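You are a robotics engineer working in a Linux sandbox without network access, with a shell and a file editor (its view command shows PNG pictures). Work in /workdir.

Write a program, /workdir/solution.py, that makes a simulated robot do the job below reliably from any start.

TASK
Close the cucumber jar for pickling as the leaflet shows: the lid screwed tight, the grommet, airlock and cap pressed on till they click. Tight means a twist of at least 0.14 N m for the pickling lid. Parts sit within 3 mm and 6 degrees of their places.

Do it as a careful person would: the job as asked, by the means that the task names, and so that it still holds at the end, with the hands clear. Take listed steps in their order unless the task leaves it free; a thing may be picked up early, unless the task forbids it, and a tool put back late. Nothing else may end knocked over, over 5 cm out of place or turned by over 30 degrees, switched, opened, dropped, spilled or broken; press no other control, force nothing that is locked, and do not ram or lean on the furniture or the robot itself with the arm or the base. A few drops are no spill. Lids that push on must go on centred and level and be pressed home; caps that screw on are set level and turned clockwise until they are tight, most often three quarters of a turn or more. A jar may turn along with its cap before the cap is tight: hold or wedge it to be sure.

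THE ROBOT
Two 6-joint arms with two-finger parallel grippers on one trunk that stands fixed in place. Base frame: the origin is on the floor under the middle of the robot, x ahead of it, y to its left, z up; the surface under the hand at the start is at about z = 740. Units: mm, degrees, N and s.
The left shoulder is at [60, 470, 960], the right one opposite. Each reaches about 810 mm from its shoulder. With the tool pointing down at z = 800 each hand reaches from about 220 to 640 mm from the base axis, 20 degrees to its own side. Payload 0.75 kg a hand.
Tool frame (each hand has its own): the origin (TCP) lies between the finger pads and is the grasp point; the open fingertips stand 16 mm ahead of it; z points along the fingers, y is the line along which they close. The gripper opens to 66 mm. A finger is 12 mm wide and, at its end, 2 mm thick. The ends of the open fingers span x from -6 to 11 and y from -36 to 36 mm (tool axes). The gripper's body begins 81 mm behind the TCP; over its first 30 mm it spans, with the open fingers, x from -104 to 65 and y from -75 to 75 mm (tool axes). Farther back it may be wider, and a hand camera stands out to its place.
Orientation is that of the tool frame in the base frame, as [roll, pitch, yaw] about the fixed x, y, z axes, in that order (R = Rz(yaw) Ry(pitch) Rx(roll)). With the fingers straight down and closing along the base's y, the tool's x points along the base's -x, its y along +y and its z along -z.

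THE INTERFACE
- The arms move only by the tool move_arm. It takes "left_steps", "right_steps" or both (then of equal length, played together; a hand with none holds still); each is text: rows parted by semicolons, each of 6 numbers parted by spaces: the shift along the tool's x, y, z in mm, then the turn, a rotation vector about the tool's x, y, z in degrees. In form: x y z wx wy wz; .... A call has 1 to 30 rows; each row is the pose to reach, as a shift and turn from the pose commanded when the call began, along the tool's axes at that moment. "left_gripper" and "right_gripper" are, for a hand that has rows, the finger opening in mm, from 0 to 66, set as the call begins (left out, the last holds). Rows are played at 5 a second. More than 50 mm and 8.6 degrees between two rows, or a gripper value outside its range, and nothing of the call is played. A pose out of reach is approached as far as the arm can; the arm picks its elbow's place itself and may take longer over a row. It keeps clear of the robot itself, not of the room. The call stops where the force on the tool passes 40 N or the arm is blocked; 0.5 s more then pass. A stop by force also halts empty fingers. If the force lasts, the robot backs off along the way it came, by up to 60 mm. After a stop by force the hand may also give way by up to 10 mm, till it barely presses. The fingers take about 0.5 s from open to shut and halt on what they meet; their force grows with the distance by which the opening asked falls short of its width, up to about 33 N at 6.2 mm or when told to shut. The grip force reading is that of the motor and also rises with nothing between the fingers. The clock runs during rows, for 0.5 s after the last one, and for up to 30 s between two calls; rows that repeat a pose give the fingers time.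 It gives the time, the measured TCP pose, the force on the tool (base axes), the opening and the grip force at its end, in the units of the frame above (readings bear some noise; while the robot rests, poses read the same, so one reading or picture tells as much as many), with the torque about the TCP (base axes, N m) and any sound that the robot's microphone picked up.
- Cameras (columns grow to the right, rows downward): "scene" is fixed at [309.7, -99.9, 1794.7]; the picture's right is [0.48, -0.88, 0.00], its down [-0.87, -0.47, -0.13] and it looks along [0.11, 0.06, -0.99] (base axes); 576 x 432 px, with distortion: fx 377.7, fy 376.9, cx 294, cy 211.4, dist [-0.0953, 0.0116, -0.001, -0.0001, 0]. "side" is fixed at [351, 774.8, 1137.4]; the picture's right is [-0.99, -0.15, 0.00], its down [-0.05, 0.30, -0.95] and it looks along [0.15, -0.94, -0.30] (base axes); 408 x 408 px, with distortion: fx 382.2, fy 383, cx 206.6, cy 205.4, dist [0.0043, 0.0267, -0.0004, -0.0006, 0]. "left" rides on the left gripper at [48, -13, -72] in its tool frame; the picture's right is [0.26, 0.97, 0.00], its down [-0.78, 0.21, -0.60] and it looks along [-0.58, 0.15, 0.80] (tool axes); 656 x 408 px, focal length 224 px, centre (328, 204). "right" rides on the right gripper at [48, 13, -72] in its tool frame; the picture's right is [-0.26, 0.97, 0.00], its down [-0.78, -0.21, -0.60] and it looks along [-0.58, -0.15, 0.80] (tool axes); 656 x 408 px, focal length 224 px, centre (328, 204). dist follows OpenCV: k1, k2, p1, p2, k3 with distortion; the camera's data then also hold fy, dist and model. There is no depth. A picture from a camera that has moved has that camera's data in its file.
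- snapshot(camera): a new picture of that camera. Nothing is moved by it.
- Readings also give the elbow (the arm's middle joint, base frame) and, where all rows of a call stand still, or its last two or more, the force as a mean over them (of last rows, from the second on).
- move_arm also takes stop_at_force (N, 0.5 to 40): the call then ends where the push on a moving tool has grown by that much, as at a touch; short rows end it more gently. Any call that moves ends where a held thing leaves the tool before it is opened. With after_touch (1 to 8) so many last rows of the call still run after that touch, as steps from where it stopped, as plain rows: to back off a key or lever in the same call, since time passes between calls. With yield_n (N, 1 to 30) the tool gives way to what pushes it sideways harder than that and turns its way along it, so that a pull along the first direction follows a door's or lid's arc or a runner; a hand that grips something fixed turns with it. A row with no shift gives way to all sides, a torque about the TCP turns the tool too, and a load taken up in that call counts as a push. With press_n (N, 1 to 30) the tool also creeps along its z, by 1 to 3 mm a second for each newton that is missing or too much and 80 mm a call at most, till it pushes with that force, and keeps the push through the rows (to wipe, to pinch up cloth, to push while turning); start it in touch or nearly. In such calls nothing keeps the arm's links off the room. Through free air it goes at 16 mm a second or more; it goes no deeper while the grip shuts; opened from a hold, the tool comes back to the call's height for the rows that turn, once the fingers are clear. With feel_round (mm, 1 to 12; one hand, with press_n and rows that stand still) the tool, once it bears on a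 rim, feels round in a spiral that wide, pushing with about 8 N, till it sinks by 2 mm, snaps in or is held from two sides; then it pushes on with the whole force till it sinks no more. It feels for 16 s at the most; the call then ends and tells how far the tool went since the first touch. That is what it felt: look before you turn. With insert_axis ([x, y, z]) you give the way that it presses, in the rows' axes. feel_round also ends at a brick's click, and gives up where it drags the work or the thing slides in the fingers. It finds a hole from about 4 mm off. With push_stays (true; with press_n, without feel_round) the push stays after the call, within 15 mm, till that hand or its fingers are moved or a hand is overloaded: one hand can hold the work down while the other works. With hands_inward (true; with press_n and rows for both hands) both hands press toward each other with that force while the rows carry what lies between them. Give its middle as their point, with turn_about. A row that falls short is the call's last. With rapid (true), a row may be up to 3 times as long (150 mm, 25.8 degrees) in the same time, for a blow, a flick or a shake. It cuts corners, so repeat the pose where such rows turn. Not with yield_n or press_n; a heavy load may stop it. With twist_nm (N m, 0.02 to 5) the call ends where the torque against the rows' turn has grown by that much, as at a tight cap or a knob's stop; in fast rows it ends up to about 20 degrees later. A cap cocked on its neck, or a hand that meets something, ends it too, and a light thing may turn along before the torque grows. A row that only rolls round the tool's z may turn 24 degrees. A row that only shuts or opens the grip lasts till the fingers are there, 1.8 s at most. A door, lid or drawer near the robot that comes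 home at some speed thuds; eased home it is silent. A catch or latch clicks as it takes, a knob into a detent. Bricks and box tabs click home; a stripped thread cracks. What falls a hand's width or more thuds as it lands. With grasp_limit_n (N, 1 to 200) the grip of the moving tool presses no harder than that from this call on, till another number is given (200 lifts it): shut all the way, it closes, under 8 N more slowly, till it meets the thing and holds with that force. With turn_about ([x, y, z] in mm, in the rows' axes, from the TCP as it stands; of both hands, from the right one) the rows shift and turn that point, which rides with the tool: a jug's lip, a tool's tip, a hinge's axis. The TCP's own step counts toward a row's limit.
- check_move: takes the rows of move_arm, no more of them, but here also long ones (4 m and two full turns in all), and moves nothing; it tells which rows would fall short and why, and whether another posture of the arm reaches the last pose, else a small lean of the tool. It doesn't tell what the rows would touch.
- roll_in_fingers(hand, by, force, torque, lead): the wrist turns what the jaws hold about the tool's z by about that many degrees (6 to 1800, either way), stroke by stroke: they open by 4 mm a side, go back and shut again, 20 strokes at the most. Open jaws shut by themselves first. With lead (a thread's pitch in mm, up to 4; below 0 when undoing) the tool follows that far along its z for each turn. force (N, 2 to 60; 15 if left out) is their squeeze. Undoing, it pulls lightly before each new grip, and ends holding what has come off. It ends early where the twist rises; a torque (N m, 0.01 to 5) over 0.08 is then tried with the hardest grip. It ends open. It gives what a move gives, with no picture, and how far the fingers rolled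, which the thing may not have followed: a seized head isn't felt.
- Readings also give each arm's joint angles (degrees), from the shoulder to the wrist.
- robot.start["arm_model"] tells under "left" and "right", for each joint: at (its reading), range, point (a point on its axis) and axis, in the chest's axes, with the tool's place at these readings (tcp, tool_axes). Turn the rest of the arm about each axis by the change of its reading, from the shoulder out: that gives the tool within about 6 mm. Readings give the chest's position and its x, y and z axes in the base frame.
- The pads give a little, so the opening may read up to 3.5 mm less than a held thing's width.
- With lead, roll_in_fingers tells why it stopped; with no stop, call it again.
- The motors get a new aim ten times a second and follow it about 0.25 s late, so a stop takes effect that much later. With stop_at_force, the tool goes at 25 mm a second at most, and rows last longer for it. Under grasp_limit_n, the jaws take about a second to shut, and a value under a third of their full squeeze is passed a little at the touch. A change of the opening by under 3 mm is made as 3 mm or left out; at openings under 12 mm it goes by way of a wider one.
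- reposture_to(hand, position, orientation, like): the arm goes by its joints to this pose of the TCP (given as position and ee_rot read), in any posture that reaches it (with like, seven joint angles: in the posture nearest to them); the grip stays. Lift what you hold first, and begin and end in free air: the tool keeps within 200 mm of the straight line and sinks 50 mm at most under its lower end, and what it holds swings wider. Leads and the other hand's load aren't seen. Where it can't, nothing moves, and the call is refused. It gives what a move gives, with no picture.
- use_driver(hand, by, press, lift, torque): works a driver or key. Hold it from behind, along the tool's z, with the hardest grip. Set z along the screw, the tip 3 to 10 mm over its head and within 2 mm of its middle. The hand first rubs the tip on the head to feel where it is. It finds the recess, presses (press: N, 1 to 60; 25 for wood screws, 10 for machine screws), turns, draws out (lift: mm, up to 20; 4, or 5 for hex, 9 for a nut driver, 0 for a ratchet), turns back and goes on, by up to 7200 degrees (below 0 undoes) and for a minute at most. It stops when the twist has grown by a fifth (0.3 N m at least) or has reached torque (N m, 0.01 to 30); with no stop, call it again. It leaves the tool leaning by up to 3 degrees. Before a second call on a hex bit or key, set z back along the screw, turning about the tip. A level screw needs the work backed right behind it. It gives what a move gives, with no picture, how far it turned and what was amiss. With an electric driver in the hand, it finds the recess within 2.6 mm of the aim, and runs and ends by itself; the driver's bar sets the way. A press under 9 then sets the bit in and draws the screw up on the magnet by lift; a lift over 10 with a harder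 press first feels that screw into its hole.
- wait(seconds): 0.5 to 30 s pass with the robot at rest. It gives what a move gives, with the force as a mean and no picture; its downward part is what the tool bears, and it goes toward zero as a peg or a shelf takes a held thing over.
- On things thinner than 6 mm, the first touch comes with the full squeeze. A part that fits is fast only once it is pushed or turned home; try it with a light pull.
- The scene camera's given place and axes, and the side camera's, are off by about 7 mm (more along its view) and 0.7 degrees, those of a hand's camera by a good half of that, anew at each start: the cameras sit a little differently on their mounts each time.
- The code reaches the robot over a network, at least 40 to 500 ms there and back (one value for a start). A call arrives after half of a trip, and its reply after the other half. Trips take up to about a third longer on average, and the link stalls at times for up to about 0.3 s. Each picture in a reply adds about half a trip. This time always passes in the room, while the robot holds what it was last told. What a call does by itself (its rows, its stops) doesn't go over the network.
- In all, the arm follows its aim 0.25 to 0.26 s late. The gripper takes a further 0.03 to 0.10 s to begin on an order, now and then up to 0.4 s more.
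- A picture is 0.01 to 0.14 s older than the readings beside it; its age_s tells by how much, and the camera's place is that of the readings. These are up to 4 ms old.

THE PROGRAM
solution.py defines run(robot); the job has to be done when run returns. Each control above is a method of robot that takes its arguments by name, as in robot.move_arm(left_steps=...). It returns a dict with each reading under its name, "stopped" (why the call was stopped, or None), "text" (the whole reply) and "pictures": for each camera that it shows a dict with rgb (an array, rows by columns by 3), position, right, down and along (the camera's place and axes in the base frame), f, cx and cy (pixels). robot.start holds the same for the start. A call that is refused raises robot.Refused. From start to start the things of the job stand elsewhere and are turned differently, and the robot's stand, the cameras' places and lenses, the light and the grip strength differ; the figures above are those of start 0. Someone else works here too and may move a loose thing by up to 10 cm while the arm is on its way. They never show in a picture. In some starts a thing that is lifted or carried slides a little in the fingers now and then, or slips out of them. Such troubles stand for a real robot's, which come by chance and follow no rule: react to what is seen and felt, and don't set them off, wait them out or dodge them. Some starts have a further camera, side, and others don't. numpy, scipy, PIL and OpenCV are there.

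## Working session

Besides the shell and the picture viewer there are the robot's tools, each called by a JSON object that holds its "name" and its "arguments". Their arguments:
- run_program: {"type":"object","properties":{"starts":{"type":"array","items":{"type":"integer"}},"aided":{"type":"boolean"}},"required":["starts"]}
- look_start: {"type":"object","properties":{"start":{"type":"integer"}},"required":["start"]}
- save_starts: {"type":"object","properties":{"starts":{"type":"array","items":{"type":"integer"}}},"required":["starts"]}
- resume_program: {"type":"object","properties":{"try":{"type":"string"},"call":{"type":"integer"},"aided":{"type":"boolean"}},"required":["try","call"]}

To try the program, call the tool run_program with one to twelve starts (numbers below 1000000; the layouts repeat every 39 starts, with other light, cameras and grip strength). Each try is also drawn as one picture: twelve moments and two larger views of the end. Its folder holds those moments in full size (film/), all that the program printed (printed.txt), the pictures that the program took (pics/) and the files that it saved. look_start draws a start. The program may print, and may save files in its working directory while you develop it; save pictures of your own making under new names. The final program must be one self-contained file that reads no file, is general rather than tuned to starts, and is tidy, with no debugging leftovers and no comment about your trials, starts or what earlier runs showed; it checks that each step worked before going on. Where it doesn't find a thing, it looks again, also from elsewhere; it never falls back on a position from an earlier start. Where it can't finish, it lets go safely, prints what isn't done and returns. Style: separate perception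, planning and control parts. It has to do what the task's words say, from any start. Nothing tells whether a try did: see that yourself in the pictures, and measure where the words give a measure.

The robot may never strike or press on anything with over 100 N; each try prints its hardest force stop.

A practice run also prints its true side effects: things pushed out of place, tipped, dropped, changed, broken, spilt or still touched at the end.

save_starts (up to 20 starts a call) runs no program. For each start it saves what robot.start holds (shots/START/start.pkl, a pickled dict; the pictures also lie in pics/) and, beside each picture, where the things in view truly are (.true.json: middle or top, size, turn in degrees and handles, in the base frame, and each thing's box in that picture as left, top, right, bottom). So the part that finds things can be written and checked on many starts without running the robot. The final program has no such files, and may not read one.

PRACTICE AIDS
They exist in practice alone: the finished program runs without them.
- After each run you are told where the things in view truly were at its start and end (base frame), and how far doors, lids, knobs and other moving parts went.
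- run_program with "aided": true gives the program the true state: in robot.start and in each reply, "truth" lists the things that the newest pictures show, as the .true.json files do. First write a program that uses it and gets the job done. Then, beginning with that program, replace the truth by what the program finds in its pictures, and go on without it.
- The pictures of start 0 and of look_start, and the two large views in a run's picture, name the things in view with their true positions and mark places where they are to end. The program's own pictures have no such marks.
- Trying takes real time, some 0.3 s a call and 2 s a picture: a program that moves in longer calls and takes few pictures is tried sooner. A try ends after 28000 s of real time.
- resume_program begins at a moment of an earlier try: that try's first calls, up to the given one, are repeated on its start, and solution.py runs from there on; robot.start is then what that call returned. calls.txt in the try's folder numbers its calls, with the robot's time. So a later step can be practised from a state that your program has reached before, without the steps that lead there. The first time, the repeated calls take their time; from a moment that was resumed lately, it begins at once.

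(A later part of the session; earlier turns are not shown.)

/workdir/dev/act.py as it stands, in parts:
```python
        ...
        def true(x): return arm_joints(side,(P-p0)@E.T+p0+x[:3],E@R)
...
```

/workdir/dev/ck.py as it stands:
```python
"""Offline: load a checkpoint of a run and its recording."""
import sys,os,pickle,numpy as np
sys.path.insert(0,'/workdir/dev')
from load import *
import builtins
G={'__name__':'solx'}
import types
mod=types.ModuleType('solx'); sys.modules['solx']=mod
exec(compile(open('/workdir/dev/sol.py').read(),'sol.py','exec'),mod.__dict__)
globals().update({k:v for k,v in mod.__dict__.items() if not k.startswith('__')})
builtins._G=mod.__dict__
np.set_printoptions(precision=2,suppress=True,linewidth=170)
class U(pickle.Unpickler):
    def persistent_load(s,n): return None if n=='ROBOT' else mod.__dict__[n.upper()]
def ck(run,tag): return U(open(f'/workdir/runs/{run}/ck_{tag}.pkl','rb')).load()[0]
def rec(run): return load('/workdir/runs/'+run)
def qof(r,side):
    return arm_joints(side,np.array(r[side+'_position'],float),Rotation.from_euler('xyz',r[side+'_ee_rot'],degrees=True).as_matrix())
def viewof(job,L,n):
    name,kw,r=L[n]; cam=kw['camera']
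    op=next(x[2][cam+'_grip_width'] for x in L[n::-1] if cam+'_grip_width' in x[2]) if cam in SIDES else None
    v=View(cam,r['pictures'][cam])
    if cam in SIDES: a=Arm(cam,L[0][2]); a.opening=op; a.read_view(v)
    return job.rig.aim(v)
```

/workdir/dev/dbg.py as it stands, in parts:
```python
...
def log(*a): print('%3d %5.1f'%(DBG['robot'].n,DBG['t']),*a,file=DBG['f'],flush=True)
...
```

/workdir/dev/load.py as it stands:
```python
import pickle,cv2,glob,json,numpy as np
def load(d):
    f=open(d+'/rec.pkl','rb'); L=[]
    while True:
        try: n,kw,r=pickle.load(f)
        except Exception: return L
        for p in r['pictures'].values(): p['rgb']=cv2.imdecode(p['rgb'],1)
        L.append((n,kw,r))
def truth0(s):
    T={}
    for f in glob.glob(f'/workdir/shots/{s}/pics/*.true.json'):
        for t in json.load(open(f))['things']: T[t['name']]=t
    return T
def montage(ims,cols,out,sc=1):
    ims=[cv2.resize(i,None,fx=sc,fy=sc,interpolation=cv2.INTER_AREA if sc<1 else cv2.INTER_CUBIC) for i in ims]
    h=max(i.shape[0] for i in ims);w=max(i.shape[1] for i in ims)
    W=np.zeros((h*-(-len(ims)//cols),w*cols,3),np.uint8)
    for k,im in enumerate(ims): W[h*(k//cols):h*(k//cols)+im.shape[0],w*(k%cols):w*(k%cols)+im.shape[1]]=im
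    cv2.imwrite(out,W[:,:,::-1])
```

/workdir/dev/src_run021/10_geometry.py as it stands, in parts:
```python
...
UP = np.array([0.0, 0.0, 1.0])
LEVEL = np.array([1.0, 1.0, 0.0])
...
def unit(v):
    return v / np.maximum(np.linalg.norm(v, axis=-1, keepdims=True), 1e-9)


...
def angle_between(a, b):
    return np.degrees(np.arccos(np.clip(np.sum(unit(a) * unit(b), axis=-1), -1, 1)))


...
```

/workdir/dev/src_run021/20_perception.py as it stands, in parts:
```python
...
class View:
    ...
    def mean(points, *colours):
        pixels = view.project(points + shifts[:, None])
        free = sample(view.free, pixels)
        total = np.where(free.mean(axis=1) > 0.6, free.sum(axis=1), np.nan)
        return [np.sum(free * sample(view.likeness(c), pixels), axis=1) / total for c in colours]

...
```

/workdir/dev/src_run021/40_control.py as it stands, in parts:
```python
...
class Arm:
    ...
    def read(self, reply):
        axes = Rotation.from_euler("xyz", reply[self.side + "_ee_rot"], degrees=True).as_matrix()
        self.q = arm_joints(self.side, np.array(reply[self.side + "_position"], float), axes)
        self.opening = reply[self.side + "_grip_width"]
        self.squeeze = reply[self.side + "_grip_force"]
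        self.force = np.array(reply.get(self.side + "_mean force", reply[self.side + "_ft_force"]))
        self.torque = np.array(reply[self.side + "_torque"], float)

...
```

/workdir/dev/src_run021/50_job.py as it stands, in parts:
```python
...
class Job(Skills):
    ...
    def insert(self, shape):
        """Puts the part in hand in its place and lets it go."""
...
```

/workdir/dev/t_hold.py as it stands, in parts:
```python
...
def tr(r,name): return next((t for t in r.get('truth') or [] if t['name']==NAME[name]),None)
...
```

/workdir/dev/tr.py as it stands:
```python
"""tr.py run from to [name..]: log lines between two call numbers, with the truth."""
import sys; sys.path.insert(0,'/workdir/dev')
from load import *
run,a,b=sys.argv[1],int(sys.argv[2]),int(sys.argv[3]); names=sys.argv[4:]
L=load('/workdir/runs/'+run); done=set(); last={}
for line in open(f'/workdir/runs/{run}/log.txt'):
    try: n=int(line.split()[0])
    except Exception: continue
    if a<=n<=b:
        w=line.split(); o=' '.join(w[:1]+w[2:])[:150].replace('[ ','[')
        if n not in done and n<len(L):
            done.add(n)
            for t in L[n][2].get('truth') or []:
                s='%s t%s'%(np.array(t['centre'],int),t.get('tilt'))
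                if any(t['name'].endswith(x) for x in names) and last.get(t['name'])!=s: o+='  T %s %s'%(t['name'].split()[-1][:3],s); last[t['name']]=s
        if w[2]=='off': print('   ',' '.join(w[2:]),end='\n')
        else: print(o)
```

```bash
cd /workdir && cat > dev/t_end.py <<'E'
"""t_end.py run..: true end positions relative to the jar (aided runs)."""
import sys; sys.path.insert(0,'/workdir/dev')
from load import *
for run in sys.argv[1:]:
    L=load('/workdir/runs/'+run); T={}
    for x in L:
        for t in x[2].get('truth') or []: T[t['name']]=t
    j=np.array(T['cucumber jar']['centre'])
    print(run,'jar',j[:2],*['%s (%.0f,%.0f) %.0f t%s |'%(k.split()[-1][:5],*(np.array(t['centre'])-j)[:2],t['centre'][2],t.get('tilt')) for k,t in T.items() if k.split()[-1] in('press','weight','lid','grommet','airlock','float','cap')])
E
python3 dev/t_end.py 021_start{8,9,10,11,12,13,14}; for s in 8 9 10 11 12 13 14; do echo == $s; awk '/CHECKPOINT float/,/CHECKPOINT cap/' runs/021_start$s/log.txt | awk '/INSERT/,0' | grep -v ' mv ' | cut -c1-130; done
```

```text
021_start8 jar [ 417. -147.] press (1,0) 881 t0 | weigh (0,0) 883 t0 | float (1,0) 971 t0 | lid (0,0) 909 t0 | gromm (0,0) 928 t0 | airlo (0,0) 962 t0 | cap (0,0) 1007 t0 |
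021_start9 jar [ 337. -138.] press (1,1) 881 t0 | weigh (1,1) 883 t0 | float (1,-1) 971 t0 | lid (0,0) 909 t0 | gromm (0,0) 928 t0 | airlo (0,0) 962 t0 | cap (0,0) 1007 t0 |
021_start10 jar [569. -75.] press (1,-1) 881 t0 | weigh (0,-1) 883 t0 | float (0,1) 971 t0 | lid (0,0) 909 t0 | gromm (0,0) 928 t0 | airlo (0,0) 962 t0 | cap (0,0) 1007 t0 |
021_start11 jar [404. 122.] press (0,1) 881 t0 | weigh (-1,1) 883 t0 | float (-1,2) 972 t0 | lid (0,0) 909 t0 | gromm (0,0) 928 t0 | airlo (0,0) 963 t0 | cap (0,0) 1007 t0 |
021_start12 jar [387. -48.] press (0,0) 881 t0 | weigh (0,-1) 883 t0 | float (0,-2) 971 t0 | lid (0,0) 909 t0 | gromm (0,0) 928 t0 | airlo (0,0) 962 t0 | cap (0,0) 1007 t0 |
021_start13 jar [ 534. -187.] press (0,2) 881 t0 | weigh (0,2) 883 t0 | float (0,1) 971 t0 | lid (0,0) 909 t0 | gromm (0,0) 928 t0 | airlo (0,0) 962 t0 | cap (0,0) 1007 t0 |
021_start14 jar [337.  18.] press (0,-2) 881 t0 | weigh (0,-1) 883 t0 | float (0,-3) 972 t0 | lid (0,0) 909 t0 | gromm (0,0) 928 t0 | airlo (0,0) 963 t0 | cap (0,0) 1007 t0 |
== 8
291 405.1 INSERT
293 408.5     fit p293 float 0.99/0.64/1.00 d [-0.1 -0.7 -0.4] 0.9 deg foot [ 414.5 -140.1 1027.4] 
293 408.5     fit p293 lid 1.00/0.60/1.00 d [0.9 0.2 0.8] 0.0 deg foot [ 418.4 -146.1  892.4] 
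296 411.0     fit p296 float 0.97/0.64/1.00 d [-0.1 -0.7 -0.4] 0.8 deg foot [ 418.3 -144.8 1013.4] 
296 411.0     fit p296 lid 1.00/0.60/1.00 d [-0.2 -0.1  0.4] 0.0 deg foot [ 418.1 -146.2  892.7] 
296 411.0     fit p296 airlock 0.86/0.88/0.78 d [0.  0.4 0.1] 0.0 deg foot [ 418.2 -145.7  917.1] 
297 412.4     off [ 1.  -1.2 32.8]
298 413.5     off [-0.9 -1.6 32. ]
299 414.5     off [ 0.3  0.8 32.1]
300 415.5     off [ 0.2  0.5 28.1]
301 416.5     off [-0.6 -0.6 28.1]
302 417.5     off [ 0.9  0.6 26.8]
303 418.7     off [-1.  -1.   8.5]
304 419.7     off [0.2 0.  8.7]
305 420.7     off [1.1 0.7 6.8]
306 421.7     off [0.3 0.3 4. ]
307 422.8     off [ 0.4 -0.1 -1.6]
308 422.8     fit p308 float 0.81/0.63/0.82 d [ 0.1 -0.4 -0.5] 0.8 deg foot [ 418.9 -145.9  979. ] 
308 422.8     fit p308 float 0.88/0.64/0.83 d [0.6 0.1 0.2] 2.9 deg foot [ 419.4 -145.4  979.7] 
308 422.8     fit p308 float 0.82/0.63/0.83 d [ 0.4 -0.2 -0.6] 1.2 deg foot [ 419.2 -145.7  978.9] 
308 422.8 LOWERED True
308 422.8 LEAVE
308 422.8 CENTRE
310 425.5 INSPECT
312 426.8     fit p312 lid 0.97/0.58/1.00 d [ 0.  -0.6  0.2] 0.0 deg foot [ 418.2 -146.3  893. ] 
312 426.8     fit p312 float 0.84/1.00/0.69 d [1.2 0.3 0.6] 3.1 deg foot [ 419.4 -146.   950.6] 
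312 426.8 CHECKPOINT cap call 312
== 9
282 417.9 INSERT
284 421.2     fit p284 float 0.97/0.73/0.97 d [0.7 0.4 1. ] 0.6 deg foot [ 269.7 -109.2 1028.7] 
284 421.2     fit p284 lid 0.92/0.65/1.00 d [-0.5 -0.2 -0.1] 0.0 deg foot [ 340.  -134.8  892.2] 
287 424.6     fit p287 float 0.97/0.74/0.97 d [0.8 0.6 0.8] 0.6 deg foot [ 340.1 -134.7 1011.9] 
287 424.6     fit p287 lid 0.98/0.35/1.00 d [ 0.1 -0.3  0.3] 0.0 deg foot [ 340.1 -135.1  892.5] 
287 424.6     fit p287 airlock 0.95/0.89/0.98 d [-0.1 -0.5  0.6] 0.0 deg foot [ 339.9 -135.3  917.6] 
288 426.1     off [-0.5  0.  29.4]
289 427.2     off [-0.6 -0.2 26.7]
290 428.5     off [-0.1  0.5 13.1]
291 429.7     off [-0.4  0.   5.9]
292 430.8     off [ 1.9 -2.1  3.4]
293 431.9     off [-0.6  0.7 -0.6]
294 431.9     fit p294 float 0.93/0.74/0.67 d [0.9 0.5 0.8] 0.7 deg foot [ 340.2 -134.4  981.1] 
294 431.9 LOWERED True
294 431.9 LEAVE
294 431.9 CENTRE
295 433.3     off [ 0.7 -0.2 -0.9]
296 434.4     off [ 0.6 -0.3 -1.1]
298 436.9 INSPECT
300 438.8     fit p300 float 0.96/1.00/0.98 d [-1.1 -0.5  1.6] 2.1 deg foot [ 339.5 -135.7  951.6] 
300 438.8 CHECKPOINT cap call 300
== 10
407 534.7 INSERT
409 537.6     fit p409 float 0.97/0.74/0.93 d [-0.1  0.5 -0.1] 0.7 deg foot [ 494.7 -101.5 1050.4] 
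412 540.4     fit p412 float 0.99/0.75/0.93 d [-0.1  0.5 -0.1] 0.7 deg foot [ 569.3  -74.6 1014.4] 
412 540.4     fit p412 airlock 0.88/0.78/0.99 d [ 0.1  0.2 -0.1] 0.0 deg foot [570.1 -77.4 916.9] 
413 541.6     off [-1.1 -0.9 29.3]
414 542.6     off [-1.  -1.5 31.5]
415 543.5     off [ 1.1 -0.6 33.2]
416 544.5     off [ 0.8 -0.  31.4]
417 545.5     off [ 0.1 -0.2 23.3]
418 546.8     off [ 0.1 -1.  12.7]
419 547.9     off [0.5 0.5 4.7]
420 548.9     off [ 0.1 -1.   3.5]
421 549.8     off [-0.9  0.4 -3.1]
422 549.8     fit p422 float 0.98/0.75/0.43 d [-0.1  0.4 -0.2] 0.8 deg foot [569.1 -76.1 978.2] 
422 549.8 LOWERED True
422 549.8 LEAVE
422 549.8 CENTRE
423 551.0     off [ 0.6  0.2 -3.3]
425 553.3 INSPECT
427 554.5     fit p427 float 0.84/0.50/0.34 d [-0.8 -1.8  1.7] 3.5 deg foot [569.3 -79.3 951.7] 
427 554.5 CHECKPOINT cap call 427
== 11
382 500.1 INSERT
384 503.0     fit p384 float 0.93/0.73/0.97 d [ 1.9 -1.6  0.4] 0.9 deg foot [ 334.9   89.6 1030. ] 
384 503.0     fit p384 lid 0.92/0.63/1.00 d [-0.5 -0.3 -0.4] 0.0 deg foot [402.7 119.1 891.4] 
387 506.2     fit p387 float 0.73/0.75/0.97 d [ 0.5 -0.7  0.7] 0.7 deg foot [ 403.9  117.6 1016.2] 
387 506.2     fit p387 float 0.98/0.74/0.98 d [ 2.1 -1.8  1. ] 3.7 deg foot [ 405.5  116.5 1016.4] 
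387 506.2     fit p387 float 0.99/0.74/0.98 d [ 2.1 -1.8  1. ] 3.6 deg foot [ 405.5  116.5 1016.4] 
387 506.2 SLID [-2.9  0.2  0.3] 3.6 deg
387 506.2     fit p387 lid 0.91/0.30/1.00 d [ 0.3  0.  -0.5] 0.0 deg foot [403.  119.2 891. ] BAD
387 506.2     fit p387 airlock 0.91/0.90/0.94 d [-0.7  0.4 -0.2] 0.0 deg foot [402.  119.6 916.8] 
388 507.7     off [-0.  -1.  32.4]
389 508.7     off [-1.1  0.3 31.6]
390 509.8     off [-0.   0.8 31.6]
391 510.8     off [ 0.8  0.  30.4]
392 511.8     off [ 0.2  0.6 26. ]
393 513.0     off [-1.4  0.9 10.6]
394 514.0     off [ 0.7 -1.1  5.8]
395 515.0     off [0.6 0.3 1.5]
396 515.0     fit p396 float 0.96/0.74/0.70 d [ 0.   0.  -0.1] 0.3 deg foot [402.7 120.2 981.9] 
396 515.0 LOWERED True
396 515.0 LEAVE
396 515.0 CENTRE
397 516.3     off [0.4 0.4 1.1]
399 518.5 INSPECT
401 520.0     fit p401 lid 1.00/0.29/1.00 d [ 0.8 -0.3 -0.2] 0.0 deg foot [402.8 119.2 891.3] BAD
401 520.0     fit p401 float 0.95/1.00/0.98 d [ 2.6  0.7 -0.5] 3.5 deg foot [404.6 120.2 949.5] 
401 520.0 CHECKPOINT cap call 401
== 12
278 371.8 INSERT
280 375.1     fit p280 float 1.00/0.70/1.00 d [ 0.   0.3 -0. ] 0.4 deg foot [ 415.7  -95.  1026.9] 
280 375.1     fit p280 lid 0.86/0.66/1.00 d [ 1.2 -0.5 -0.4] 0.0 deg foot [390.2 -44.7 891.7] 
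283 378.0     fit p283 float 0.96/0.70/1.00 d [0.2 0.4 0.1] 0.5 deg foot [ 392.5  -43.7 1014.3] 
283 378.0     fit p283 lid 1.00/0.52/1.00 d [-0.4 -0.  -0.1] 0.0 deg foot [389.8 -44.7 891.6] 
283 378.0     fit p283 airlock 0.93/0.90/0.93 d [-0.4 -0.4  0.1] 0.0 deg foot [389.4 -45.1 917.1] 
284 379.4     off [-0.3  0.  29.7]
285 380.3     off [-0.6 -0.2 29.5]
286 381.4     off [-0.1  0.  27.2]
287 382.6     off [ 1.3 -1.2 14.4]
288 383.7     off [-0.3  0.6  7. ]
289 384.7     off [-0.3  0.5  2.9]
290 385.7     off [-0.6  0.5 -1.6]
291 385.7     fit p291 float 0.94/0.70/0.73 d [0.3 0.3 0.1] 0.4 deg foot [389.2 -44.6 979.6] 
291 385.7 LOWERED True
291 385.7 LEAVE
291 385.7 CENTRE
293 388.4 INSPECT
295 389.8     fit p295 lid 0.97/0.37/1.00 d [1.5 0.5 0.6] 0.0 deg foot [390.9 -44.7 892.2] 
295 389.8     fit p295 float 0.65/1.00/0.57 d [1.  0.6 1. ] 2.3 deg foot [390.4 -44.5 951. ] 
295 389.8 CHECKPOINT cap call 295
== 13
269 366.9 INSERT
271 370.5     fit p271 float 1.00/0.72/0.96 d [ 0.6 -0.1 -0.5] 0.7 deg foot [ 502.5 -175.6 1029.5] 
271 370.5     fit p271 lid 0.86/0.65/1.00 d [-0.4 -0.4 -0.2] 0.0 deg foot [ 532.2 -178.7  892. ] 
274 373.4     fit p274 float 0.99/0.72/0.96 d [ 0.7 -0.1 -0.5] 0.6 deg foot [ 533.3 -177.  1016.2] 
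274 373.4     fit p274 lid 0.98/0.39/1.00 d [-0.3 -0.2  0.2] 0.0 deg foot [ 531.9 -178.9  892.3] 
274 373.4     fit p274 airlock 0.88/0.89/0.99 d [-0.6 -0.2 -0.1] 0.0 deg foot [ 531.6 -178.9  916.9] 
275 375.0     off [-0.1 -0.8 32.3]
276 376.0     off [ 1.3 -0.  28.8]
277 377.0     off [-0.2 -0.3 28.5]
278 378.0     off [-0.9  0.7 27.2]
279 379.2     off [ 0.3 -0.2 16.6]
280 380.4     off [ 0.4 -0.1  2.4]
281 381.4     off [ 0.3  0.1 -0.5]
282 381.4     fit p282 float 0.98/0.72/0.67 d [ 0.1 -0.1 -0.3] 0.3 deg foot [ 531.8 -178.8  980.3] 
282 381.4 LOWERED True
282 381.4 LEAVE
282 381.4 CENTRE
284 384.9 INSPECT
286 386.1     fit p286 lid 0.96/0.30/1.00 d [ 0.3 -0.1  1. ] 0.0 deg foot [ 531.9 -179.   893. ] BAD
286 386.1     fit p286 float 0.66/1.00/0.55 d [ 2.  -0.2  1.1] 1.7 deg foot [ 533.6 -179.   951.1] 
286 386.1 CHECKPOINT cap call 286
== 14
271 375.5 INSERT
273 379.0     fit p273 float 0.97/0.70/0.98 d [-0.1  0.1  0.1] 0.6 deg foot [ 295.2   18.3 1062. ] 
273 379.0     fit p273 lid 0.93/0.57/1.00 d [-0.5 -0.4  0.4] 0.0 deg foot [343.2  16.  891. ] 
276 381.9     fit p276 float 0.97/0.70/0.99 d [-0.1  0.1  0.1] 0.6 deg foot [ 343.3   16.1 1010.7] 
276 381.9     fit p276 lid 0.99/0.37/1.00 d [ 0.  -0.5 -0.1] 0.0 deg foot [343.2  15.5 890.9] 
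276 381.9     fit p276 airlock 0.95/0.90/0.96 d [-0.7 -1.  -0. ] 0.0 deg foot [342.5  15.  917. ] 
277 383.5     off [ 0.6  0.5 29.8]
278 384.5     off [-0.7 -1.  26.9]
279 385.8     off [ 0.2  0.2 17.2]
280 387.1     off [-0.7 -0.5  5. ]
281 388.1     off [-0.6  0.2  3. ]
282 389.2     off [ 1.2 -0.3 -2.1]
283 389.2     fit p283 float 0.92/0.70/0.66 d [ 0.   0.3 -0. ] 0.7 deg foot [343.6  15.  978.9] 
283 389.2 LOWERED True
283 389.2 LEAVE
283 389.2 CENTRE
284 390.6     off [-0.6  0.4 -1.5]
285 391.6     off [ 1.  -0.5 -1.5]
286 392.9     off [ 0.3 -0.8 -0.7]
287 393.9     off [-1.6  0.4 -0.4]
288 395.0     off [-0.2 -0.3 -0.3]
290 397.6 INSPECT
292 398.8     fit p292 float 0.54/1.00/0.43 d [0.1 0.2 1.2] 3.8 deg foot [342.6  15.3 951.2] BAD
292 398.8 TROUBLE the float does not show in its place
292 398.8 BACK_OFF
293 400.5 FIND_JAR
295 401.8     fit p295 lid 0.86/0.64/1.00 d [0.7 0.8 0.1] 0.0 deg foot [343.2  15.8 891.2] 
295 401.8 LOCATE
297 403.7     fit p297 float 0.74/0.69/0.66 d [-0.2 -3.   0.2] 0.5 deg foot [343.1  12.8 950.2] 
297 403.7     fit p297 float 0.65/1.00/0.71 d [11.8  8.  -0.4] 12.7 deg foot [355.1  23.9 949.6] 
297 403.7     fit p297 float 0.67/0.92/0.47 d [ 0.3 -2.6  0.2] 1.5 deg foot [343.5  13.3 981.2] 
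297 403.7     fit p297 float 0.66/1.00/0.50 d [5.5 3.  0.4] 17.6 deg foot [348.8  18.8 981.4] 
297 403.7     fit p297 float 0.52/1.00/0.27 d [-0.9 -2.5 -3.9] 0.9 deg foot [ 342.3   13.3 1004.1] BAD
297 403.7     fit p297 float 0.41/1.00/0.37 d [-6.1 -0.1 -4.6] 14.5 deg foot [ 337.1   15.8 1003.4] BAD
297 403.7 INSPECT
299 405.8     fit p299 float 0.70/0.72/0.55 d [-2.3 -2.3  0.8] 2.6 deg foot [341.   13.5 951. ] 
299 405.8 CHECKPOINT cap call 299
```

```bash
cd /workdir && python3 dev/tr.py 021_start14 276 292 float airlock | cut -c1-170; python3 dev/tr.py 021_start12 288 295 float airlock | cut -c1-170; python3 dev/tr.py 021_start11 393 401 float airlock | cut -c1-170; grep -h 'PICK float' runs/021_start*/log.txt; python3 - <<'E'
import json
T=json.load(open('/workdir/shots/0/pics/000_scene.true.json')) if 0 else None
import glob
f=sorted(glob.glob('/workdir/shots/0/pics/*scene*.true.json'))[0]
for t in json.load(open(f)) if isinstance(json.load(open(f)),list) else json.load(open(f)).get('things',[]): print(t)
E
```

```text
276 fit p276 float 0.97/0.70/0.99 d [-0.1 0.1 0.1] 0.6 deg foot [343.3 16.1 1010.7]  T flo [ 337   18 1033] t0  T air [337  18 963] t0
276 fit p276 lid 0.99/0.37/1.00 d [0. -0.5 -0.1] 0.0 deg foot [343.2 15.5 890.9]
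276 fit p276 airlock 0.95/0.90/0.96 d [-0.7 -1. -0. ] 0.0 deg foot [342.5 15. 917. ]
277 mv r 2 p [337.3 11.9 1055.9] F [3.6 6.6 3.3] tz -0.07 g 22.4 8.2  T flo [ 337   17 1032] t1
    off [ 0.6 0.5 29.8]
278 mv r 2 p [336.1 10.6 1053. ] F [1.9 3.9 0.5] tz -0.09 g 22.4 8.4  T flo [ 335   16 1030] t0
    off [-0.7 -1. 26.9]
279 mv r 3 p [337. 11.8 1043.3] F [3.2 6.2 2.7] tz 0.0 g 22.4 8.1  T flo [ 336   17 1020] t0
    off [ 0.2 0.2 17.2]
280 mv r 3 p [336.4 11.5 1031.2] F [3.5 6.8 1.9] tz 0.01 g 22.4 8.7  T flo [ 335   16 1008] t0
    off [-0.7 -0.5 5. ]
281 mv r 2 p [336.4 12.1 1029.2] F [3.1 5.2 1.8] tz -0.03 g 22.4 8.4  T flo [ 336   17 1006] t0
    off [-0.6 0.2 3. ]
282 mv r 2 p [337.9 11.6 1024.1] F [4.2 6.2 1.5] tz 0.03 g 22.4 8.5  T flo [ 337   17 1001] t0
    off [ 1.2 -0.3 -2.1]
283 fit p283 float 0.92/0.70/0.66 d [0. 0.3 -0. ] 0.7 deg foot [343.6 15. 978.9]
283 LOWERED True
283 LEAVE
283 CENTRE
284 mv r 2 p [336.4 12. 1024.6] F [4.2 5.9 1.7] tz 0.02 g 22.4 8.8  T flo [ 336   17 1001] t0
    off [-0.6 0.4 -1.5]
285 mv r 2 p [337.7 11.2 1024.6] F [3.8 4.6 0.6] tz 0.0 g 22.4 8.0  T flo [ 337   16 1001] t0
    off [ 1. -0.5 -1.5]
286 mv r 2 p [336.9 10.7 1025.4] F [4.4 6.9 1.8] tz 0.06 g 22.4 8.3  T flo [ 336   16 1002] t0
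    off [ 0.3 -0.8 -0.7]
287 mv r 2 p [335.4 11.6 1025.7] F [2.2 4.6 0.5] tz 0.01 g 22.4 8.9  T flo [ 335   17 1002] t1
    off [-1.6 0.4 -0.4]
288 mv r 2 p [336.5 11.1 1025.8] F [0.5 2.8 0.2] tz -0.02 g 22.4 8.9  T flo [ 336   16 1002] t1
    off [-0.2 -0.3 -0.3]
289 mv r 2 p [336.5 12. 1026.2] F [1.9 3.5 0.6] tz 0.02 g 31.6 0.1  T flo [337  15 972] t0
290 mv r 3 p [336.5 11.1 1084.5] F [-3.8 -5.8 -3.6] tz 0.1 g 31.6 0.0
290 INSPECT
291 mv r 3 p [342.4 20.8 1089.3] F [-2.7 -5.8 -2.4] tz 0.01 g 50.4 0.1
292 fit p292 float 0.54/1.00/0.43 d [0.1 0.2 1.2] 3.8 deg foot [342.6 15.3 951.2] BAD
292 TROUBLE the float does not show in its place
292 BACK_OFF
288 mv r 3 p [389.4 -48.2 1033.8] F [3.8 3.8 1.7] tz 0.08 g 22.1 8.2  T flo [ 386  -48 1009] t1  T air [387 -48 962] t0
    off [-0.3 0.6 7. ]
289 mv r 2 p [389.4 -48.2 1029.7] F [3.5 5.4 1.2] tz 0.02 g 22.1 8.7  T flo [ 386  -48 1005] t1
    off [-0.3 0.5 2.9]
290 mv r 2 p [389.2 -48.1 1025.2] F [4.2 6.4 2.1] tz -0.01 g 22.1 8.3  T flo [ 386  -48 1001] t1
    off [-0.6 0.5 -1.6]
291 fit p291 float 0.94/0.70/0.73 d [0.3 0.3 0.1] 0.4 deg foot [389.2 -44.6 979.6]
291 LOWERED True
291 LEAVE
291 CENTRE
292 mv r 2 p [390.1 -49.2 1024.2] F [4.6 5.9 2.1] tz 0.01 g 31.0 0.2  T flo [387 -50 971] t0
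293 mv r 3 p [389.9 -49.6 1085.6] F [-3.9 -6.7 -3.5] tz 0.01 g 31.0 0.0
293 INSPECT
294 mv r 3 p [396.9 -40.3 1090. ] F [-4.5 -6.5 -2.7] tz 0.05 g 50.2 0.1
295 fit p295 lid 0.97/0.37/1.00 d [1.5 0.5 0.6] 0.0 deg foot [390.9 -44.7 892.2]
295 fit p295 float 0.65/1.00/0.57 d [1. 0.6 1. ] 2.3 deg foot [390.4 -44.5 951. ]
295 CHECKPOINT cap call 295
295 PICK cap right tilt 12 head 15 cost 1.0 [529.4 -391.1 746. ]
393 mv l 3 p [400.5 124.8 1040.9] F [-1.4 0.7 0.7] tz 0.07 g 22.2 8.4  T flo [ 402  124 1012] t2  T air [404 122 963] t0
    off [-1.4 0.9 10.6]
394 mv l 2 p [402.6 122.8 1036.1] F [1.2 0. 0.9] tz 0.02 g 22.2 8.5  T flo [ 404  122 1007] t3
    off [ 0.7 -1.1 5.8]
395 mv l 2 p [402.6 123.8 1031.8] F [-1. 0. 0.2] tz -0.02 g 22.2 8.2  T flo [ 404  123 1003] t3
    off [0.6 0.3 1.5]
396 fit p396 float 0.96/0.74/0.70 d [0. 0. -0.1] 0.3 deg foot [402.7 120.2 981.9]
396 LOWERED True
396 LEAVE
396 CENTRE
397 mv l 2 p [402.4 123.9 1031.5] F [1.9 -0.3 1.1] tz -0.06 g 22.2 8.4
    off [0.4 0.4 1.1]
398 mv l 2 p [401.2 123.5 1029.2] F [0.8 -1. 1. ] tz -0.01 g 31.2 0.1  T flo [403 124 972] t0
399 mv l 3 p [400.6 123. 1086.1] F [-3.2 2.5 -2.7] tz 0.03 g 31.2 0.1
399 INSPECT
400 mv l 4 p [426.9 94.4 1092.2] F [-5.3 4.7 -3.7] tz 0.0 g 50.1 0.1
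401 fit p401 lid 1.00/0.29/1.00 d [0.8 -0.3 -0.2] 0.0 deg foot [402.8 119.2 891.3] BAD
401 fit p401 float 0.95/1.00/0.98 d [2.6 0.7 -0.5] 3.5 deg foot [404.6 120.2 949.5]
401 CHECKPOINT cap call 401
401 PICK cap right tilt 42 head 335 cost 4.5 [573.1 -128.3 746. ]
391 509.8 PICK float right tilt 36 head 120 cost 3.5 [385.9 -60.4 760.8]
397 522.5 PICK float right tilt 36 head 340 cost 3.7 [385.9 -60.4 761.2]
370 484.0 PICK float left tilt 24 head 330 cost 1.8 [489.8 -38.8 760.8]
270 359.7 PICK float right tilt 12 head 65 cost 1.1 [ 260.2 -126.6  760.8]
258 350.9 PICK float right tilt 18 head 100 cost 2.2 [ 295.7 -228.8  760.8]
259 360.9 PICK float right tilt 18 head 40 cost 1.1 [469.9 -92.2 760.8]
282 391.9 PICK float right tilt 0 head 55 cost 0.8 [ 243.8 -220.5  760.8]
271 399.4 PICK float right tilt 18 head 65 cost 1.3 [518.1 -33.  760.8]
{'name': 'cucumber jar', 'centre': [415.0, -274.0, 822.0], 'size': [94.0, 94.0, 165.0], 'yaw': -85.0, 'tilt': 0, 'foot_top_z': [740.0, 905.0], 'box': [357, 235, 404, 273]}
{'name': 'pickle press', 'centre': [490.0, 63.0, 759.0], 'size': [72.0, 72.0, 39.0], 'yaw': -114.0, 'tilt': 0, 'foot_top_z': [740.0, 779.0], 'box': [268, 163, 293, 187]}
{'name': 'pickling weight', 'centre': [455.0, 194.0, 757.0], 'size': [68.0, 65.0, 34.0], 'yaw': -97.0, 'tilt': 0, 'foot_top_z': [740.0, 774.0], 'box': [223, 152, 247, 175]}
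{'name': 'airlock float', 'centre': [346.0, -361.0, 761.0], 'size': [23.0, 23.0, 42.0], 'yaw': 143.0, 'tilt': 0, 'foot_top_z': [740.0, 782.0], 'box': [385, 287, 397, 297]}
{'name': 'pickling lid', 'centre': [605.0, 208.0, 758.0], 'size': [93.0, 93.0, 36.0], 'yaw': 75.0, 'tilt': 0, 'foot_top_z': [740.0, 776.0], 'box': [239, 101, 272, 134]}
{'name': 'grommet', 'centre': [382.0, 87.0, 748.0], 'size': [26.0, 26.0, 17.0], 'yaw': -148.0, 'tilt': 0, 'foot_top_z': [740.0, 757.0], 'box': [250, 199, 259, 208]}
{'name': 'airlock', 'centre': [564.0, -119.0, 757.0], 'size': [34.0, 34.0, 92.0], 'yaw': 45.0, 'tilt': 90, 'foot_top_z': [737.0, 777.0], 'box': [333, 175, 366, 192]}
{'name': 'airlock cap', 'centre': [358.0, -95.0, 746.0], 'size': [40.0, 40.0, 12.0], 'yaw': -89.0, 'tilt': 0, 'foot_top_z': [740.0, 752.0]}
{'name': 'airlock block', 'centre': [550.0, -250.0, 754.0], 'size': [70.0, 60.0, 28.0], 'yaw': -90.0, 'tilt': 0, 'foot_top_z': [740.0, 768.0], 'box': [371, 192, 405, 223]}
```

```bash
cd /workdir && cat > dev/t_bias.py <<'E'
"""Bias of the goal at release: true(held part) - true(jar) against believed offset; by viewing direction."""
import sys,re; sys.path.insert(0,'/workdir/dev')
from t_hold import *
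num=lambda s:np.array(re.findall(r'-?\d+\.?\d*',s),float)
for part in ('float','cap','airlock','weight','press'):
  print(part)
  for run in sys.argv[1:]:
    L=rec(run) if 0 else globals().setdefault('LL',{}).setdefault(run,None) or rec(run); LL[run]=L
    lines=open(f'/workdir/runs/{run}/log.txt').read().split('\n')
    try: a=next(i for i,l in enumerate(lines) if 'CHECKPOINT '+part in l); b=next(i for i,l in enumerate(lines) if i>a and 'LEAVE' in l)
    except StopIteration: continue
    a=max(i for i in range(a,b) if 'INSERT' in lines[i]); job=ck(run,part)
    side=[l.split()[4] for l in lines[:a] if 'PICK' in l][-1]
    errs=[]; fits={}; 
    for l in lines[a:b]:
        w=l.split(); n=int(w[0])
        if w[2]=='fit' and not errs: fits[w[4]]=(n,num(l.split('foot')[1]),w[5],num(l.split(' d ')[1].split(']')[0]))
        if w[2]=='off':
            t,j=tr(L[n][2],part),tr(L[n][2],'jar')
            if t and j: errs.append(np.array(t['centre'][:2])-j['centre'][:2]-num(l.split('off')[1])[:2])
    n=max(f[0] for f in fits.values()); v=viewof(job,L,n); ref=fits.get('lid',fits.get('airlock',list(fits.values())[-1]))[1]
    u=unit((ref-v.place)*LEVEL)[:2]; B=np.array([u,[-u[1],u[0]]]); e=np.mean(errs,0)
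    s=' %s n%d slant %.0f err(away,left) %s'%(run[9:],len(errs),angle_between(v.place-ref,UP),(B@e).round(1))
    if 'airlock' in fits and 'lid' in fits and part!='airlock': s+=' air-lid %s lid %s air %s'%((B@(fits['airlock'][1]-fits['lid'][1])[:2]).round(1),fits['lid'][2],fits['airlock'][2])
    s+=' held d %s'%(B@fits[part][3][:2]).round(1)
    print(s)
E
python3 dev/t_bias.py 021_start{8,9,10,11,12,13,14}
```

```text
float
 8 n11 slant 11 err(away,left) [ 0.8 -0.6] air-lid [0.3 0.4] lid 1.00/0.60/1.00 air 0.86/0.88/0.78 held d [-0.4 -0.6]
 9 n6 slant 17 err(away,left) [-0.3  0.4] air-lid [-0.3 -0. ] lid 0.98/0.35/1.00 air 0.95/0.89/0.98 held d [1. 0.]
 10 n9 slant 27 err(away,left) [-0.3  1.1] held d [0.2 0.5]
 11 n8 slant 18 err(away,left) [-1.4  0.5] air-lid [-1.  -0.3] lid 0.91/0.30/1.00 air 0.91/0.90/0.94 held d [ 2.8 -0.2]
 12 n7 slant 15 err(away,left) [-0.9  0.1] air-lid [-0.6 -0.1] lid 1.00/0.52/1.00 air 0.93/0.90/0.93 held d [0.4 0.2]
 13 n7 slant 17 err(away,left) [-0.7  0.3] air-lid [-0.3  0.1] lid 0.98/0.39/1.00 air 0.88/0.89/0.99 held d [ 0.6 -0.3]
 14 n6 slant 17 err(away,left) [-1.5 -0.1] air-lid [-0.8  0.1] lid 0.99/0.37/1.00 air 0.95/0.90/0.96 held d [-0.   0.1]
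cap
 8 n6 slant 12 err(away,left) [ 0.6 -0.7] air-lid [0.2 0.3] lid 1.00/0.52/1.00 air 0.97/0.30/0.16 held d [-0.3  0.1]
 9 n6 slant 9 err(away,left) [-0.1 -0.2] air-lid [0.4 0.1] lid 0.99/0.47/1.00 air 0.97/0.17/0.12 held d [-0.   0.2]
 10 n14 slant 25 err(away,left) [-1.2  0.7] air-lid [-0.8  0. ] lid 0.96/0.37/1.00 air 0.77/0.54/1.00 held d [-0.2  0.1]
 11 n8 slant 29 err(away,left) [-0.4  0.2] air-lid [-0.4 -0. ] lid 0.89/0.60/1.00 air 0.94/0.50/0.93 held d [0.4 0.1]
 12 n11 slant 17 err(away,left) [-1.5 -0.4] air-lid [-0.9  0.1] lid 0.86/0.63/1.00 air 0.95/0.49/1.00 held d [-0.1 -0.2]
 13 n10 slant 17 err(away,left) [-1.9  0.6] air-lid [-1.  -0.1] lid 0.91/0.59/1.00 air 0.90/0.48/1.00 held d [-0.4 -0.1]
 14 n9 slant 6 err(away,left) [0.2 1.6] held d [0.  0.3]
airlock
 8 n8 slant 14 err(away,left) [-0.8  0.3] held d [-0.8  0.2]
 9 n6 slant 35 err(away,left) [-0.9 -0.3] held d [-0.9 -0.3]
 10 n10 slant 17 err(away,left) [-1.2  1.2] held d [-1.2  0.8]
 11 n7 slant 14 err(away,left) [-0.2 -0.5] held d [ 0.1 -0.1]
 12 n7 slant 22 err(away,left) [-0.4  0.3] held d [ 3.7 -0.5]
 13 n10 slant 16 err(away,left) [-0.6  0. ] held d [-0.9  1.3]
 14 n17 slant 31 err(away,left) [ 0.1 -1.6] held d [-0.2 -1.2]
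weight
 8 n9 slant 23 err(away,left) [ 0.3 -0.4] held d [-0.5 -0.1]
 9 n11 slant 31 err(away,left) [0.6 0.1] held d [0.4 0.2]
 10 n9 slant 29 err(away,left) [-1.1 -0.3] held d [-0.4  0.1]
 11 n9 slant 15 err(away,left) [0.4 0.3] held d [ 0.2 -0.2]
 12 n10 slant 25 err(away,left) [-1.   0.6] held d [0.2 0.1]
 13 n8 slant 18 err(away,left) [-0.3  0.1] held d [0. 0.]
 14 n8 slant 23 err(away,left) [ 0.5 -2.1] held d [ 0.1 -0. ]
press
 8 n9 slant 9 err(away,left) [ 1.1 -2.4] held d [-1.5 -0.3]
 9 n9 slant 23 err(away,left) [-0.9 -0.7] held d [-0.7 -0.4]
 10 n7 slant 17 err(away,left) [-0.8 -0.1] held d [ 0.2 -0.1]
 11 n11 slant 9 err(away,left) [0.  0.7] held d [ 0.1 -0.1]
 12 n16 slant 14 err(away,left) [-1.5  0.6] held d [-0.8 -0. ]
 13 n12 slant 26 err(away,left) [-1.  -0.1] held d [-0.   0.2]
 14 n11 slant 10 err(away,left) [-0.7 -0.6] held d [-0.9  0.3]
```

```bash
cd /workdir && for s in 9 11 15; do a=$(grep 'CHECKPOINT grommet' runs/021_start$s/log.txt | awk '{print $1}'); b=$(grep 'CHECKPOINT airlock' runs/021_start$s/log.txt | awk '{print $1}'); echo == $s $a $b; python3 dev/tr.py 021_start$s $a ${b:-260} grommet | awk '/INSERT/,0' | head -52 | cut -c1-175; done
```

```text
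== 9 162 220
172 INSERT
173 mv r 9 p [299.9 -88.1 1044.1] F [3.5 4.9 1.5] tz 0.12 g 23.1 2.7  T gro [ 293  -86 1023] t2
174 fit p174 grommet 0.50/0.70/0.96 d [1. 0.8 0.6] 0.3 deg foot [296.4 -84.6 1015.7] BAD
174 fit p174 grommet 0.60/0.72/0.96 d [1.7 2.6 -1.5] 3.5 deg foot [297.1 -82.7 1013.5]
174 fit p174 grommet 0.62/0.73/0.97 d [3. 3.8 -2.7] 8.6 deg foot [298.4 -81.6 1012.4]
174 fit p174 lid 0.89/1.00/0.97 d [-0.8 0.3 0.1] 0.0 deg foot [339.9 -134.9 891.7]
175 mv r 4 p [343.7 -134.4 977.3] F [2. 3.7 0. ] tz -0.07 g 23.1 2.1  T gro [ 338 -133  956] t2
176 mv r 3 p [342.6 -137. 962.1] F [0.2 2.8 1.1] tz -0.04 g 25.2 4.4  T gro [ 337 -135  941] t2
177 fit p177 grommet 0.86/0.74/0.98 d [0.7 1.3 0.4] 0.8 deg foot [340.3 -133.2 933.8]  T gro [ 337 -136  941] t2
177 fit p177 grommet 0.83/0.73/0.98 d [1.2 1.9 -0.1] 3.0 deg foot [340.8 -132.7 933.2]
177 fit p177 grommet 0.84/0.74/0.97 d [1.2 1.9 -0.2] 3.3 deg foot [340.8 -132.6 933.2]
177 fit p177 lid 0.70/0.48/1.00 d [0.7 -0.3 -0.1] 0.0 deg foot [340.6 -135.2 891.6]
178 mv r 2 p [343.9 -137.9 960. ] F [0.5 0.3 1.4] tz 0.05 g 25.2 4.8  T gro [ 338 -137  939] t2
    off [ 0.5 -0.3 10.6]
179 mv r 2 p [343. -138.7 955.8] F [-1.5 -1.8 -0.1] tz 0.04 g 25.2 5.1  T gro [ 338 -138  934] t1
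    off [-0.7 -1.5 6.5]
180 mv r 2 p [344. -136.7 953.2] F [0.1 0.1 2.1] tz 0.03 g 25.2 2.9  T gro [ 338 -137  932] t3
    off [0.4 0.9 3.8]
181 mv r 2 p [344.2 -136.8 951. ] F [0.4 1. 3. ] tz 0.01 g 24.8 1.7  T gro [ 337 -138  929] t2
    off [0.7 0.9 1.6]
182 mv r 2 p [343.2 -138. 946.6] F [0.6 0.4 0.4] tz 0.03 g 24.1 3.6 {'stopped': 'stopped in row 2 (right hand): the held thing left the tool; the com  T gro [ 337 -138  929] t
182 TROUBLE the hand has met something: stopped in row 2 (right hand): the held thing left the tool; the commanded pose is now the measured one
182 BACK_OFF
183 mv r 3 p [343.3 -137.9 946.6] F [0.7 0.7 0.9] tz 0.02 g 24.1 3.5
184 mv r 4 p [342.8 -139.1 1003.9] F [-0.2 1. -2.1] tz 0.0 g 23.8 3.1  T gro [ 337 -138  986] t0
184 FIND_JAR
185 mv r 12 p [305.2 -537.5 1111.5] F [2.9 -1.1 2.1] tz -0.06 g 23.8 3.1  T gro [ 303 -537 1093] t4
186 mv l 19 p [303.9 -101.4 1028. ] F [-2. 4.6 -1.4] tz 0.02 g 66.1 0.0  T gro [ 302 -537 1093] t4
187 fit p187 lid 0.90/0.87/0.95 d [-0.3 0.6 0.6] 0.0 deg foot [340.2 -134.6 892.1]
187 INSERT
188 mv l 19 p [307.6 542.5 1113.4] F [3.2 0.1 1.4] tz 0.06 g 66.1 0.1
189 mv r 14 p [348.4 -69.1 1009.2] F [-2.2 -3.7 -2.2] tz 0.01 g 23.8 3.0  T gro [341 -67 990] t0
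190 fit p190 grommet 0.89/0.70/0.95 d [1.8 0.4 2.4] 0.8 deg foot [344.9 -63.9 981.8]
190 fit p190 lid 0.91/1.00/0.99 d [0.3 -0.2 -0.5] 0.0 deg foot [340.6 -134.8 891.7]
191 mv r 4 p [346.3 -137.5 975.3] F [3.2 3.7 0.9] tz -0.04 g 23.8 2.8  T gro [ 339 -135  957] t0
192 mv r 2 p [344.8 -141.1 960.7] F [2.8 4.3 -0.1] tz 0.0 g 23.8 3.6  T gro [ 338 -139  942] t0
193 fit p193 grommet 0.47/0.70/1.00 d [1.8 0.3 0.5] 0.3 deg foot [341.4 -136.2 931.5] BAD
193 fit p193 grommet 0.80/0.69/0.97 d [1.6 0.5 3.2] 1.8 deg foot [341.2 -136.1 934.2]
193 fit p193 grommet 0.80/0.69/0.97 d [1.5 0.5 3.2] 1.8 deg foot [341.2 -136. 934.2]
193 SLID [-1.9 0.2 -3. ] 1.8 deg
193 fit p193 lid 0.66/0.51/0.96 d [-0.1 -0.1 -0.3] 0.0 deg foot [340.4 -135. 891.3]
194 mv r 2 p [344.4 -139.9 959.1] F [1.5 4.7 0.6] tz -0.06 g 23.8 3.3  T gro [ 337 -137  941] t1
    off [ 0.3 0.9 12.2]
195 mv r 2 p [344.3 -141.2 955.9] F [3. 3.7 -0.2] tz -0.09 g 23.8 3.1  T gro [ 337 -138  938] t1
    off [ 0.2 -0.4 9. ]
196 mv r 2 p [343.9 -141.1 951.6] F [2.7 4.4 0.1] tz -0.04 g 23.8 3.2  T gro [ 337 -139  933] t1
    off [-0.1 -0.2 4.7]
197 mv r 2 p [344.1 -141.1 950.5] F [2.8 3. 0.3] tz -0.04 g 23.8 3.5  T gro [ 337 -138  932] t1
    off [ 0.2 -0.2 3.6]
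198 mv r 2 p [343.9 -140.7 947.2] F [2.3 3.1 1.4] tz -0.07 g 23.8 3.5  T gro [ 337 -138  929] t2
    off [-0.1 0.5 0.3]
199 mv r 2 p [343.9 -140.8 947.1] F [2.9 4.3 2.9] tz -0.06 g 23.8 3.3  T gro [ 337 -138  929] t1
== 11 152 340
162 INSERT
163 mv r 14 p [363.3 113.5 1009.3] F [-3.6 -5.8 -2. ] tz 0.01 g 23.1 2.9  T gro [368 118 988] t3
164 fit p164 grommet 0.76/0.70/1.00 d [-0.1 0.1 -0.2] 0.8 deg foot [370.5 118.8 979.3]  T gro [369 119 990] t3
164 fit p164 grommet 0.78/0.70/1.00 d [0.5 0.8 -0.6] 1.5 deg foot [371.1 119.5 978.9]
164 fit p164 grommet 0.78/0.71/1.00 d [0.7 1. -0.7] 1.7 deg foot [371.2 119.6 978.8]
164 fit p164 lid 0.87/0.92/0.99 d [0.4 0.6 1.6] 0.0 deg foot [403.9 120.1 892.8]
165 mv r 3 p [394.1 114.3 982.7] F [-2.1 -4.5 -0.2] tz 0.02 g 23.1 2.3  T gro [399 119 961] t2
166 mv r 3 p [394.6 115.3 958.1] F [-2.8 -3. -0.4] tz -0.06 g 25.5 4.7  T gro [400 120 937] t3
167 fit p167 grommet 0.82/0.79/1.00 d [-0.4 -0.5 0.1] 1.1 deg foot [401. 118.8 926.2]  T gro [399 120 937] t3
167 fit p167 grommet 0.88/0.79/1.00 d [-0.9 -1.2 0.7] 1.1 deg foot [400.5 118.1 926.7]
167 fit p167 grommet 0.89/0.79/1.00 d [-1. -1.2 0.7] 1.1 deg foot [400.4 118. 926.8]
167 fit p167 lid 0.80/0.62/0.96 d [-0.4 -1.2 -1.7] 0.0 deg foot [403.4 119. 891.1]
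168 mv r 2 p [396.6 115.5 957.1] F [-0.1 -1.1 0.6] tz 0.04 g 25.5 3.7  T gro [402 120 936] t3
    off [-0.1 0.7 4.9]
169 mv r 2 p [397.7 117.4 953.1] F [3.8 7. 4.3] tz 0.04 g 25.8 4.4  T gro [403 122 934] t15
    off [1.1 3. 1. ]
170 mv r 2 p [395.4 113.2 949.8] F [0.1 0.8 1.3] tz 0.03 g 23.7 10.1 {'stopped': 'stopped in row 2 (right hand): the held thing left the tool; the com  T gro [403 122 934] t14
170 TROUBLE the hand has met something: stopped in row 2 (right hand): the held thing left the tool; the commanded pose is now the measured one
170 BACK_OFF
171 mv r 3 p [395.2 113.7 949.3] F [2.1 3.4 1.1] tz 0.0 g 24.0 4.1  T gro [403 122 933] t14
172 mv r 3 p [394.4 112.1 1006.2] F [-4.8 -8.7 -1.7] tz 0.04 g 24.0 4.5  T gro [402 121 990] t13
172 FIND_JAR
173 mv r 20 p [310.9 -543. 1126.6] F [2.9 -0.2 2.6] tz -0.07 g 24.0 4.1  T gro [ 313 -543 1108] t46
174 mv l 14 p [411.2 111.1 996.6] F [-5.9 6.1 -3.2] tz -0.01 g 66.0 0.0
175 fit p175 lid 0.96/1.00/0.98 d [-0.4 0.7 0.2] 0.0 deg foot [403.1 119.7 891.3]
175 INSERT
176 mv l 14 p [301.7 542.8 1112.3] F [1.7 0. 2. ] tz 0.06 g 66.0 0.0  T gro [ 312 -543 1108] t46
177 mv r 20 p [370.4 112.2 1010.5] F [-2.7 -4.2 -1.9] tz -0.01 g 24.0 4.0  T gro [375 123 994] t12
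178 fit p178 grommet 0.19/0.72/0.69 d [0.3 0.6 1.4] 0.8 deg foot [374.7 118.7 980. ] BAD  T gro [375 122 994] t12
178 fit p178 grommet 0.78/0.78/0.92 d [0.7 1.6 6.5] 9.7 deg foot [375. 119.7 985.1]
178 fit p178 grommet 0.77/0.78/0.92 d [0.4 0.8 6.9] 10.7 deg foot [374.8 118.9 985.5]
178 SLID [-4.5 -0.2 -5.2] 10.7 deg
178 fit p178 lid 0.79/0.87/1.00 d [0.2 -0.4 -0.1] 0.0 deg foot [403.2 119.3 891.3]
179 mv r 4 p [401.3 110. 959.9] F [4.5 6.2 -0.7] tz -0.04 g 24.0 4.2  T gro [404 124 946] t2
180 mv r 2 p [400.4 109.4 952.4] F [3.9 6.6 -1.3] tz -0.01 g 24.0 4.3  T gro [404 123 939] t1
181 fit p181 grommet 0.80/0.78/0.96 d [0.1 0. -0.1] 0.8 deg foot [403.6 121.6 930.2]  T gro [403 123 939] t1
181 fit p181 grommet 0.80/0.78/0.96 d [0.2 0.3 -0.2] 1.1 deg foot [403.7 121.9 930.2]
181 fit p181 grommet 0.80/0.78/0.96 d [0.1 0.1 -0.1] 0.9 deg foot [403.6 121.7 930.2]
181 fit p181 lid 0.83/0.74/0.89 d [0.1 0.5 0.1] 0.0 deg foot [403.3 119.8 891.4]
182 mv r 2 p [399.6 107.3 951.8] F [4.2 6.3 -0.1] tz 0.05 g 24.0 3.8  T gro [403 121 938] t1
    off [-1. -0.9 8.9]
183 mv r 2 p [401.7 108.1 953.5] F [3.9 5.3 -1. ] tz 0.01 g 24.0 4.2  T gro [405 122 940] t1
    off [ 1.3 -0. 10.8]
184 mv r 2 p [400.4 107.5 952.7] F [2.3 3.2 -1.4] tz 0.02 g 24.0 4.1  T gro [404 121 939] t1
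    off [-0.1 -0.7 9.9]
185 mv r 2 p [400.6 109.3 954.1] F [3. 4.5 0.2] tz -0.01 g 24.0 4.6  T gro [404 124 941] t0
    off [ 0. 1.4 11.5]
186 mv r 2 p [400.4 107. 950.1] F [1.6 3.3 -0.1] tz -0.04 g 24.0 4.8  T gro [404 121 936] t1
    off [-0.1 -1.2 7.3]
187 mv r 2 p [400.4 108.3 951.4] F [4.2 5.7 -0.4] tz 0.03 g 24.0 4.8  T gro [404 123 938] t1
    off [-0.1 0.4 8.8]
188 mv r 2 p [399.9 108.2 949.6] F [3.5 6.2 0.2] tz 0.0 g 24.0 4.2  T gro [403 123 936] t1
== 15 164Traceback (most recent call last):
  File "/workdir/dev/tr.py", line 17, in <module>
    else: print(o)
          ~~~~~^^^
BrokenPipeError: [Errno 32] Broken pipe
```

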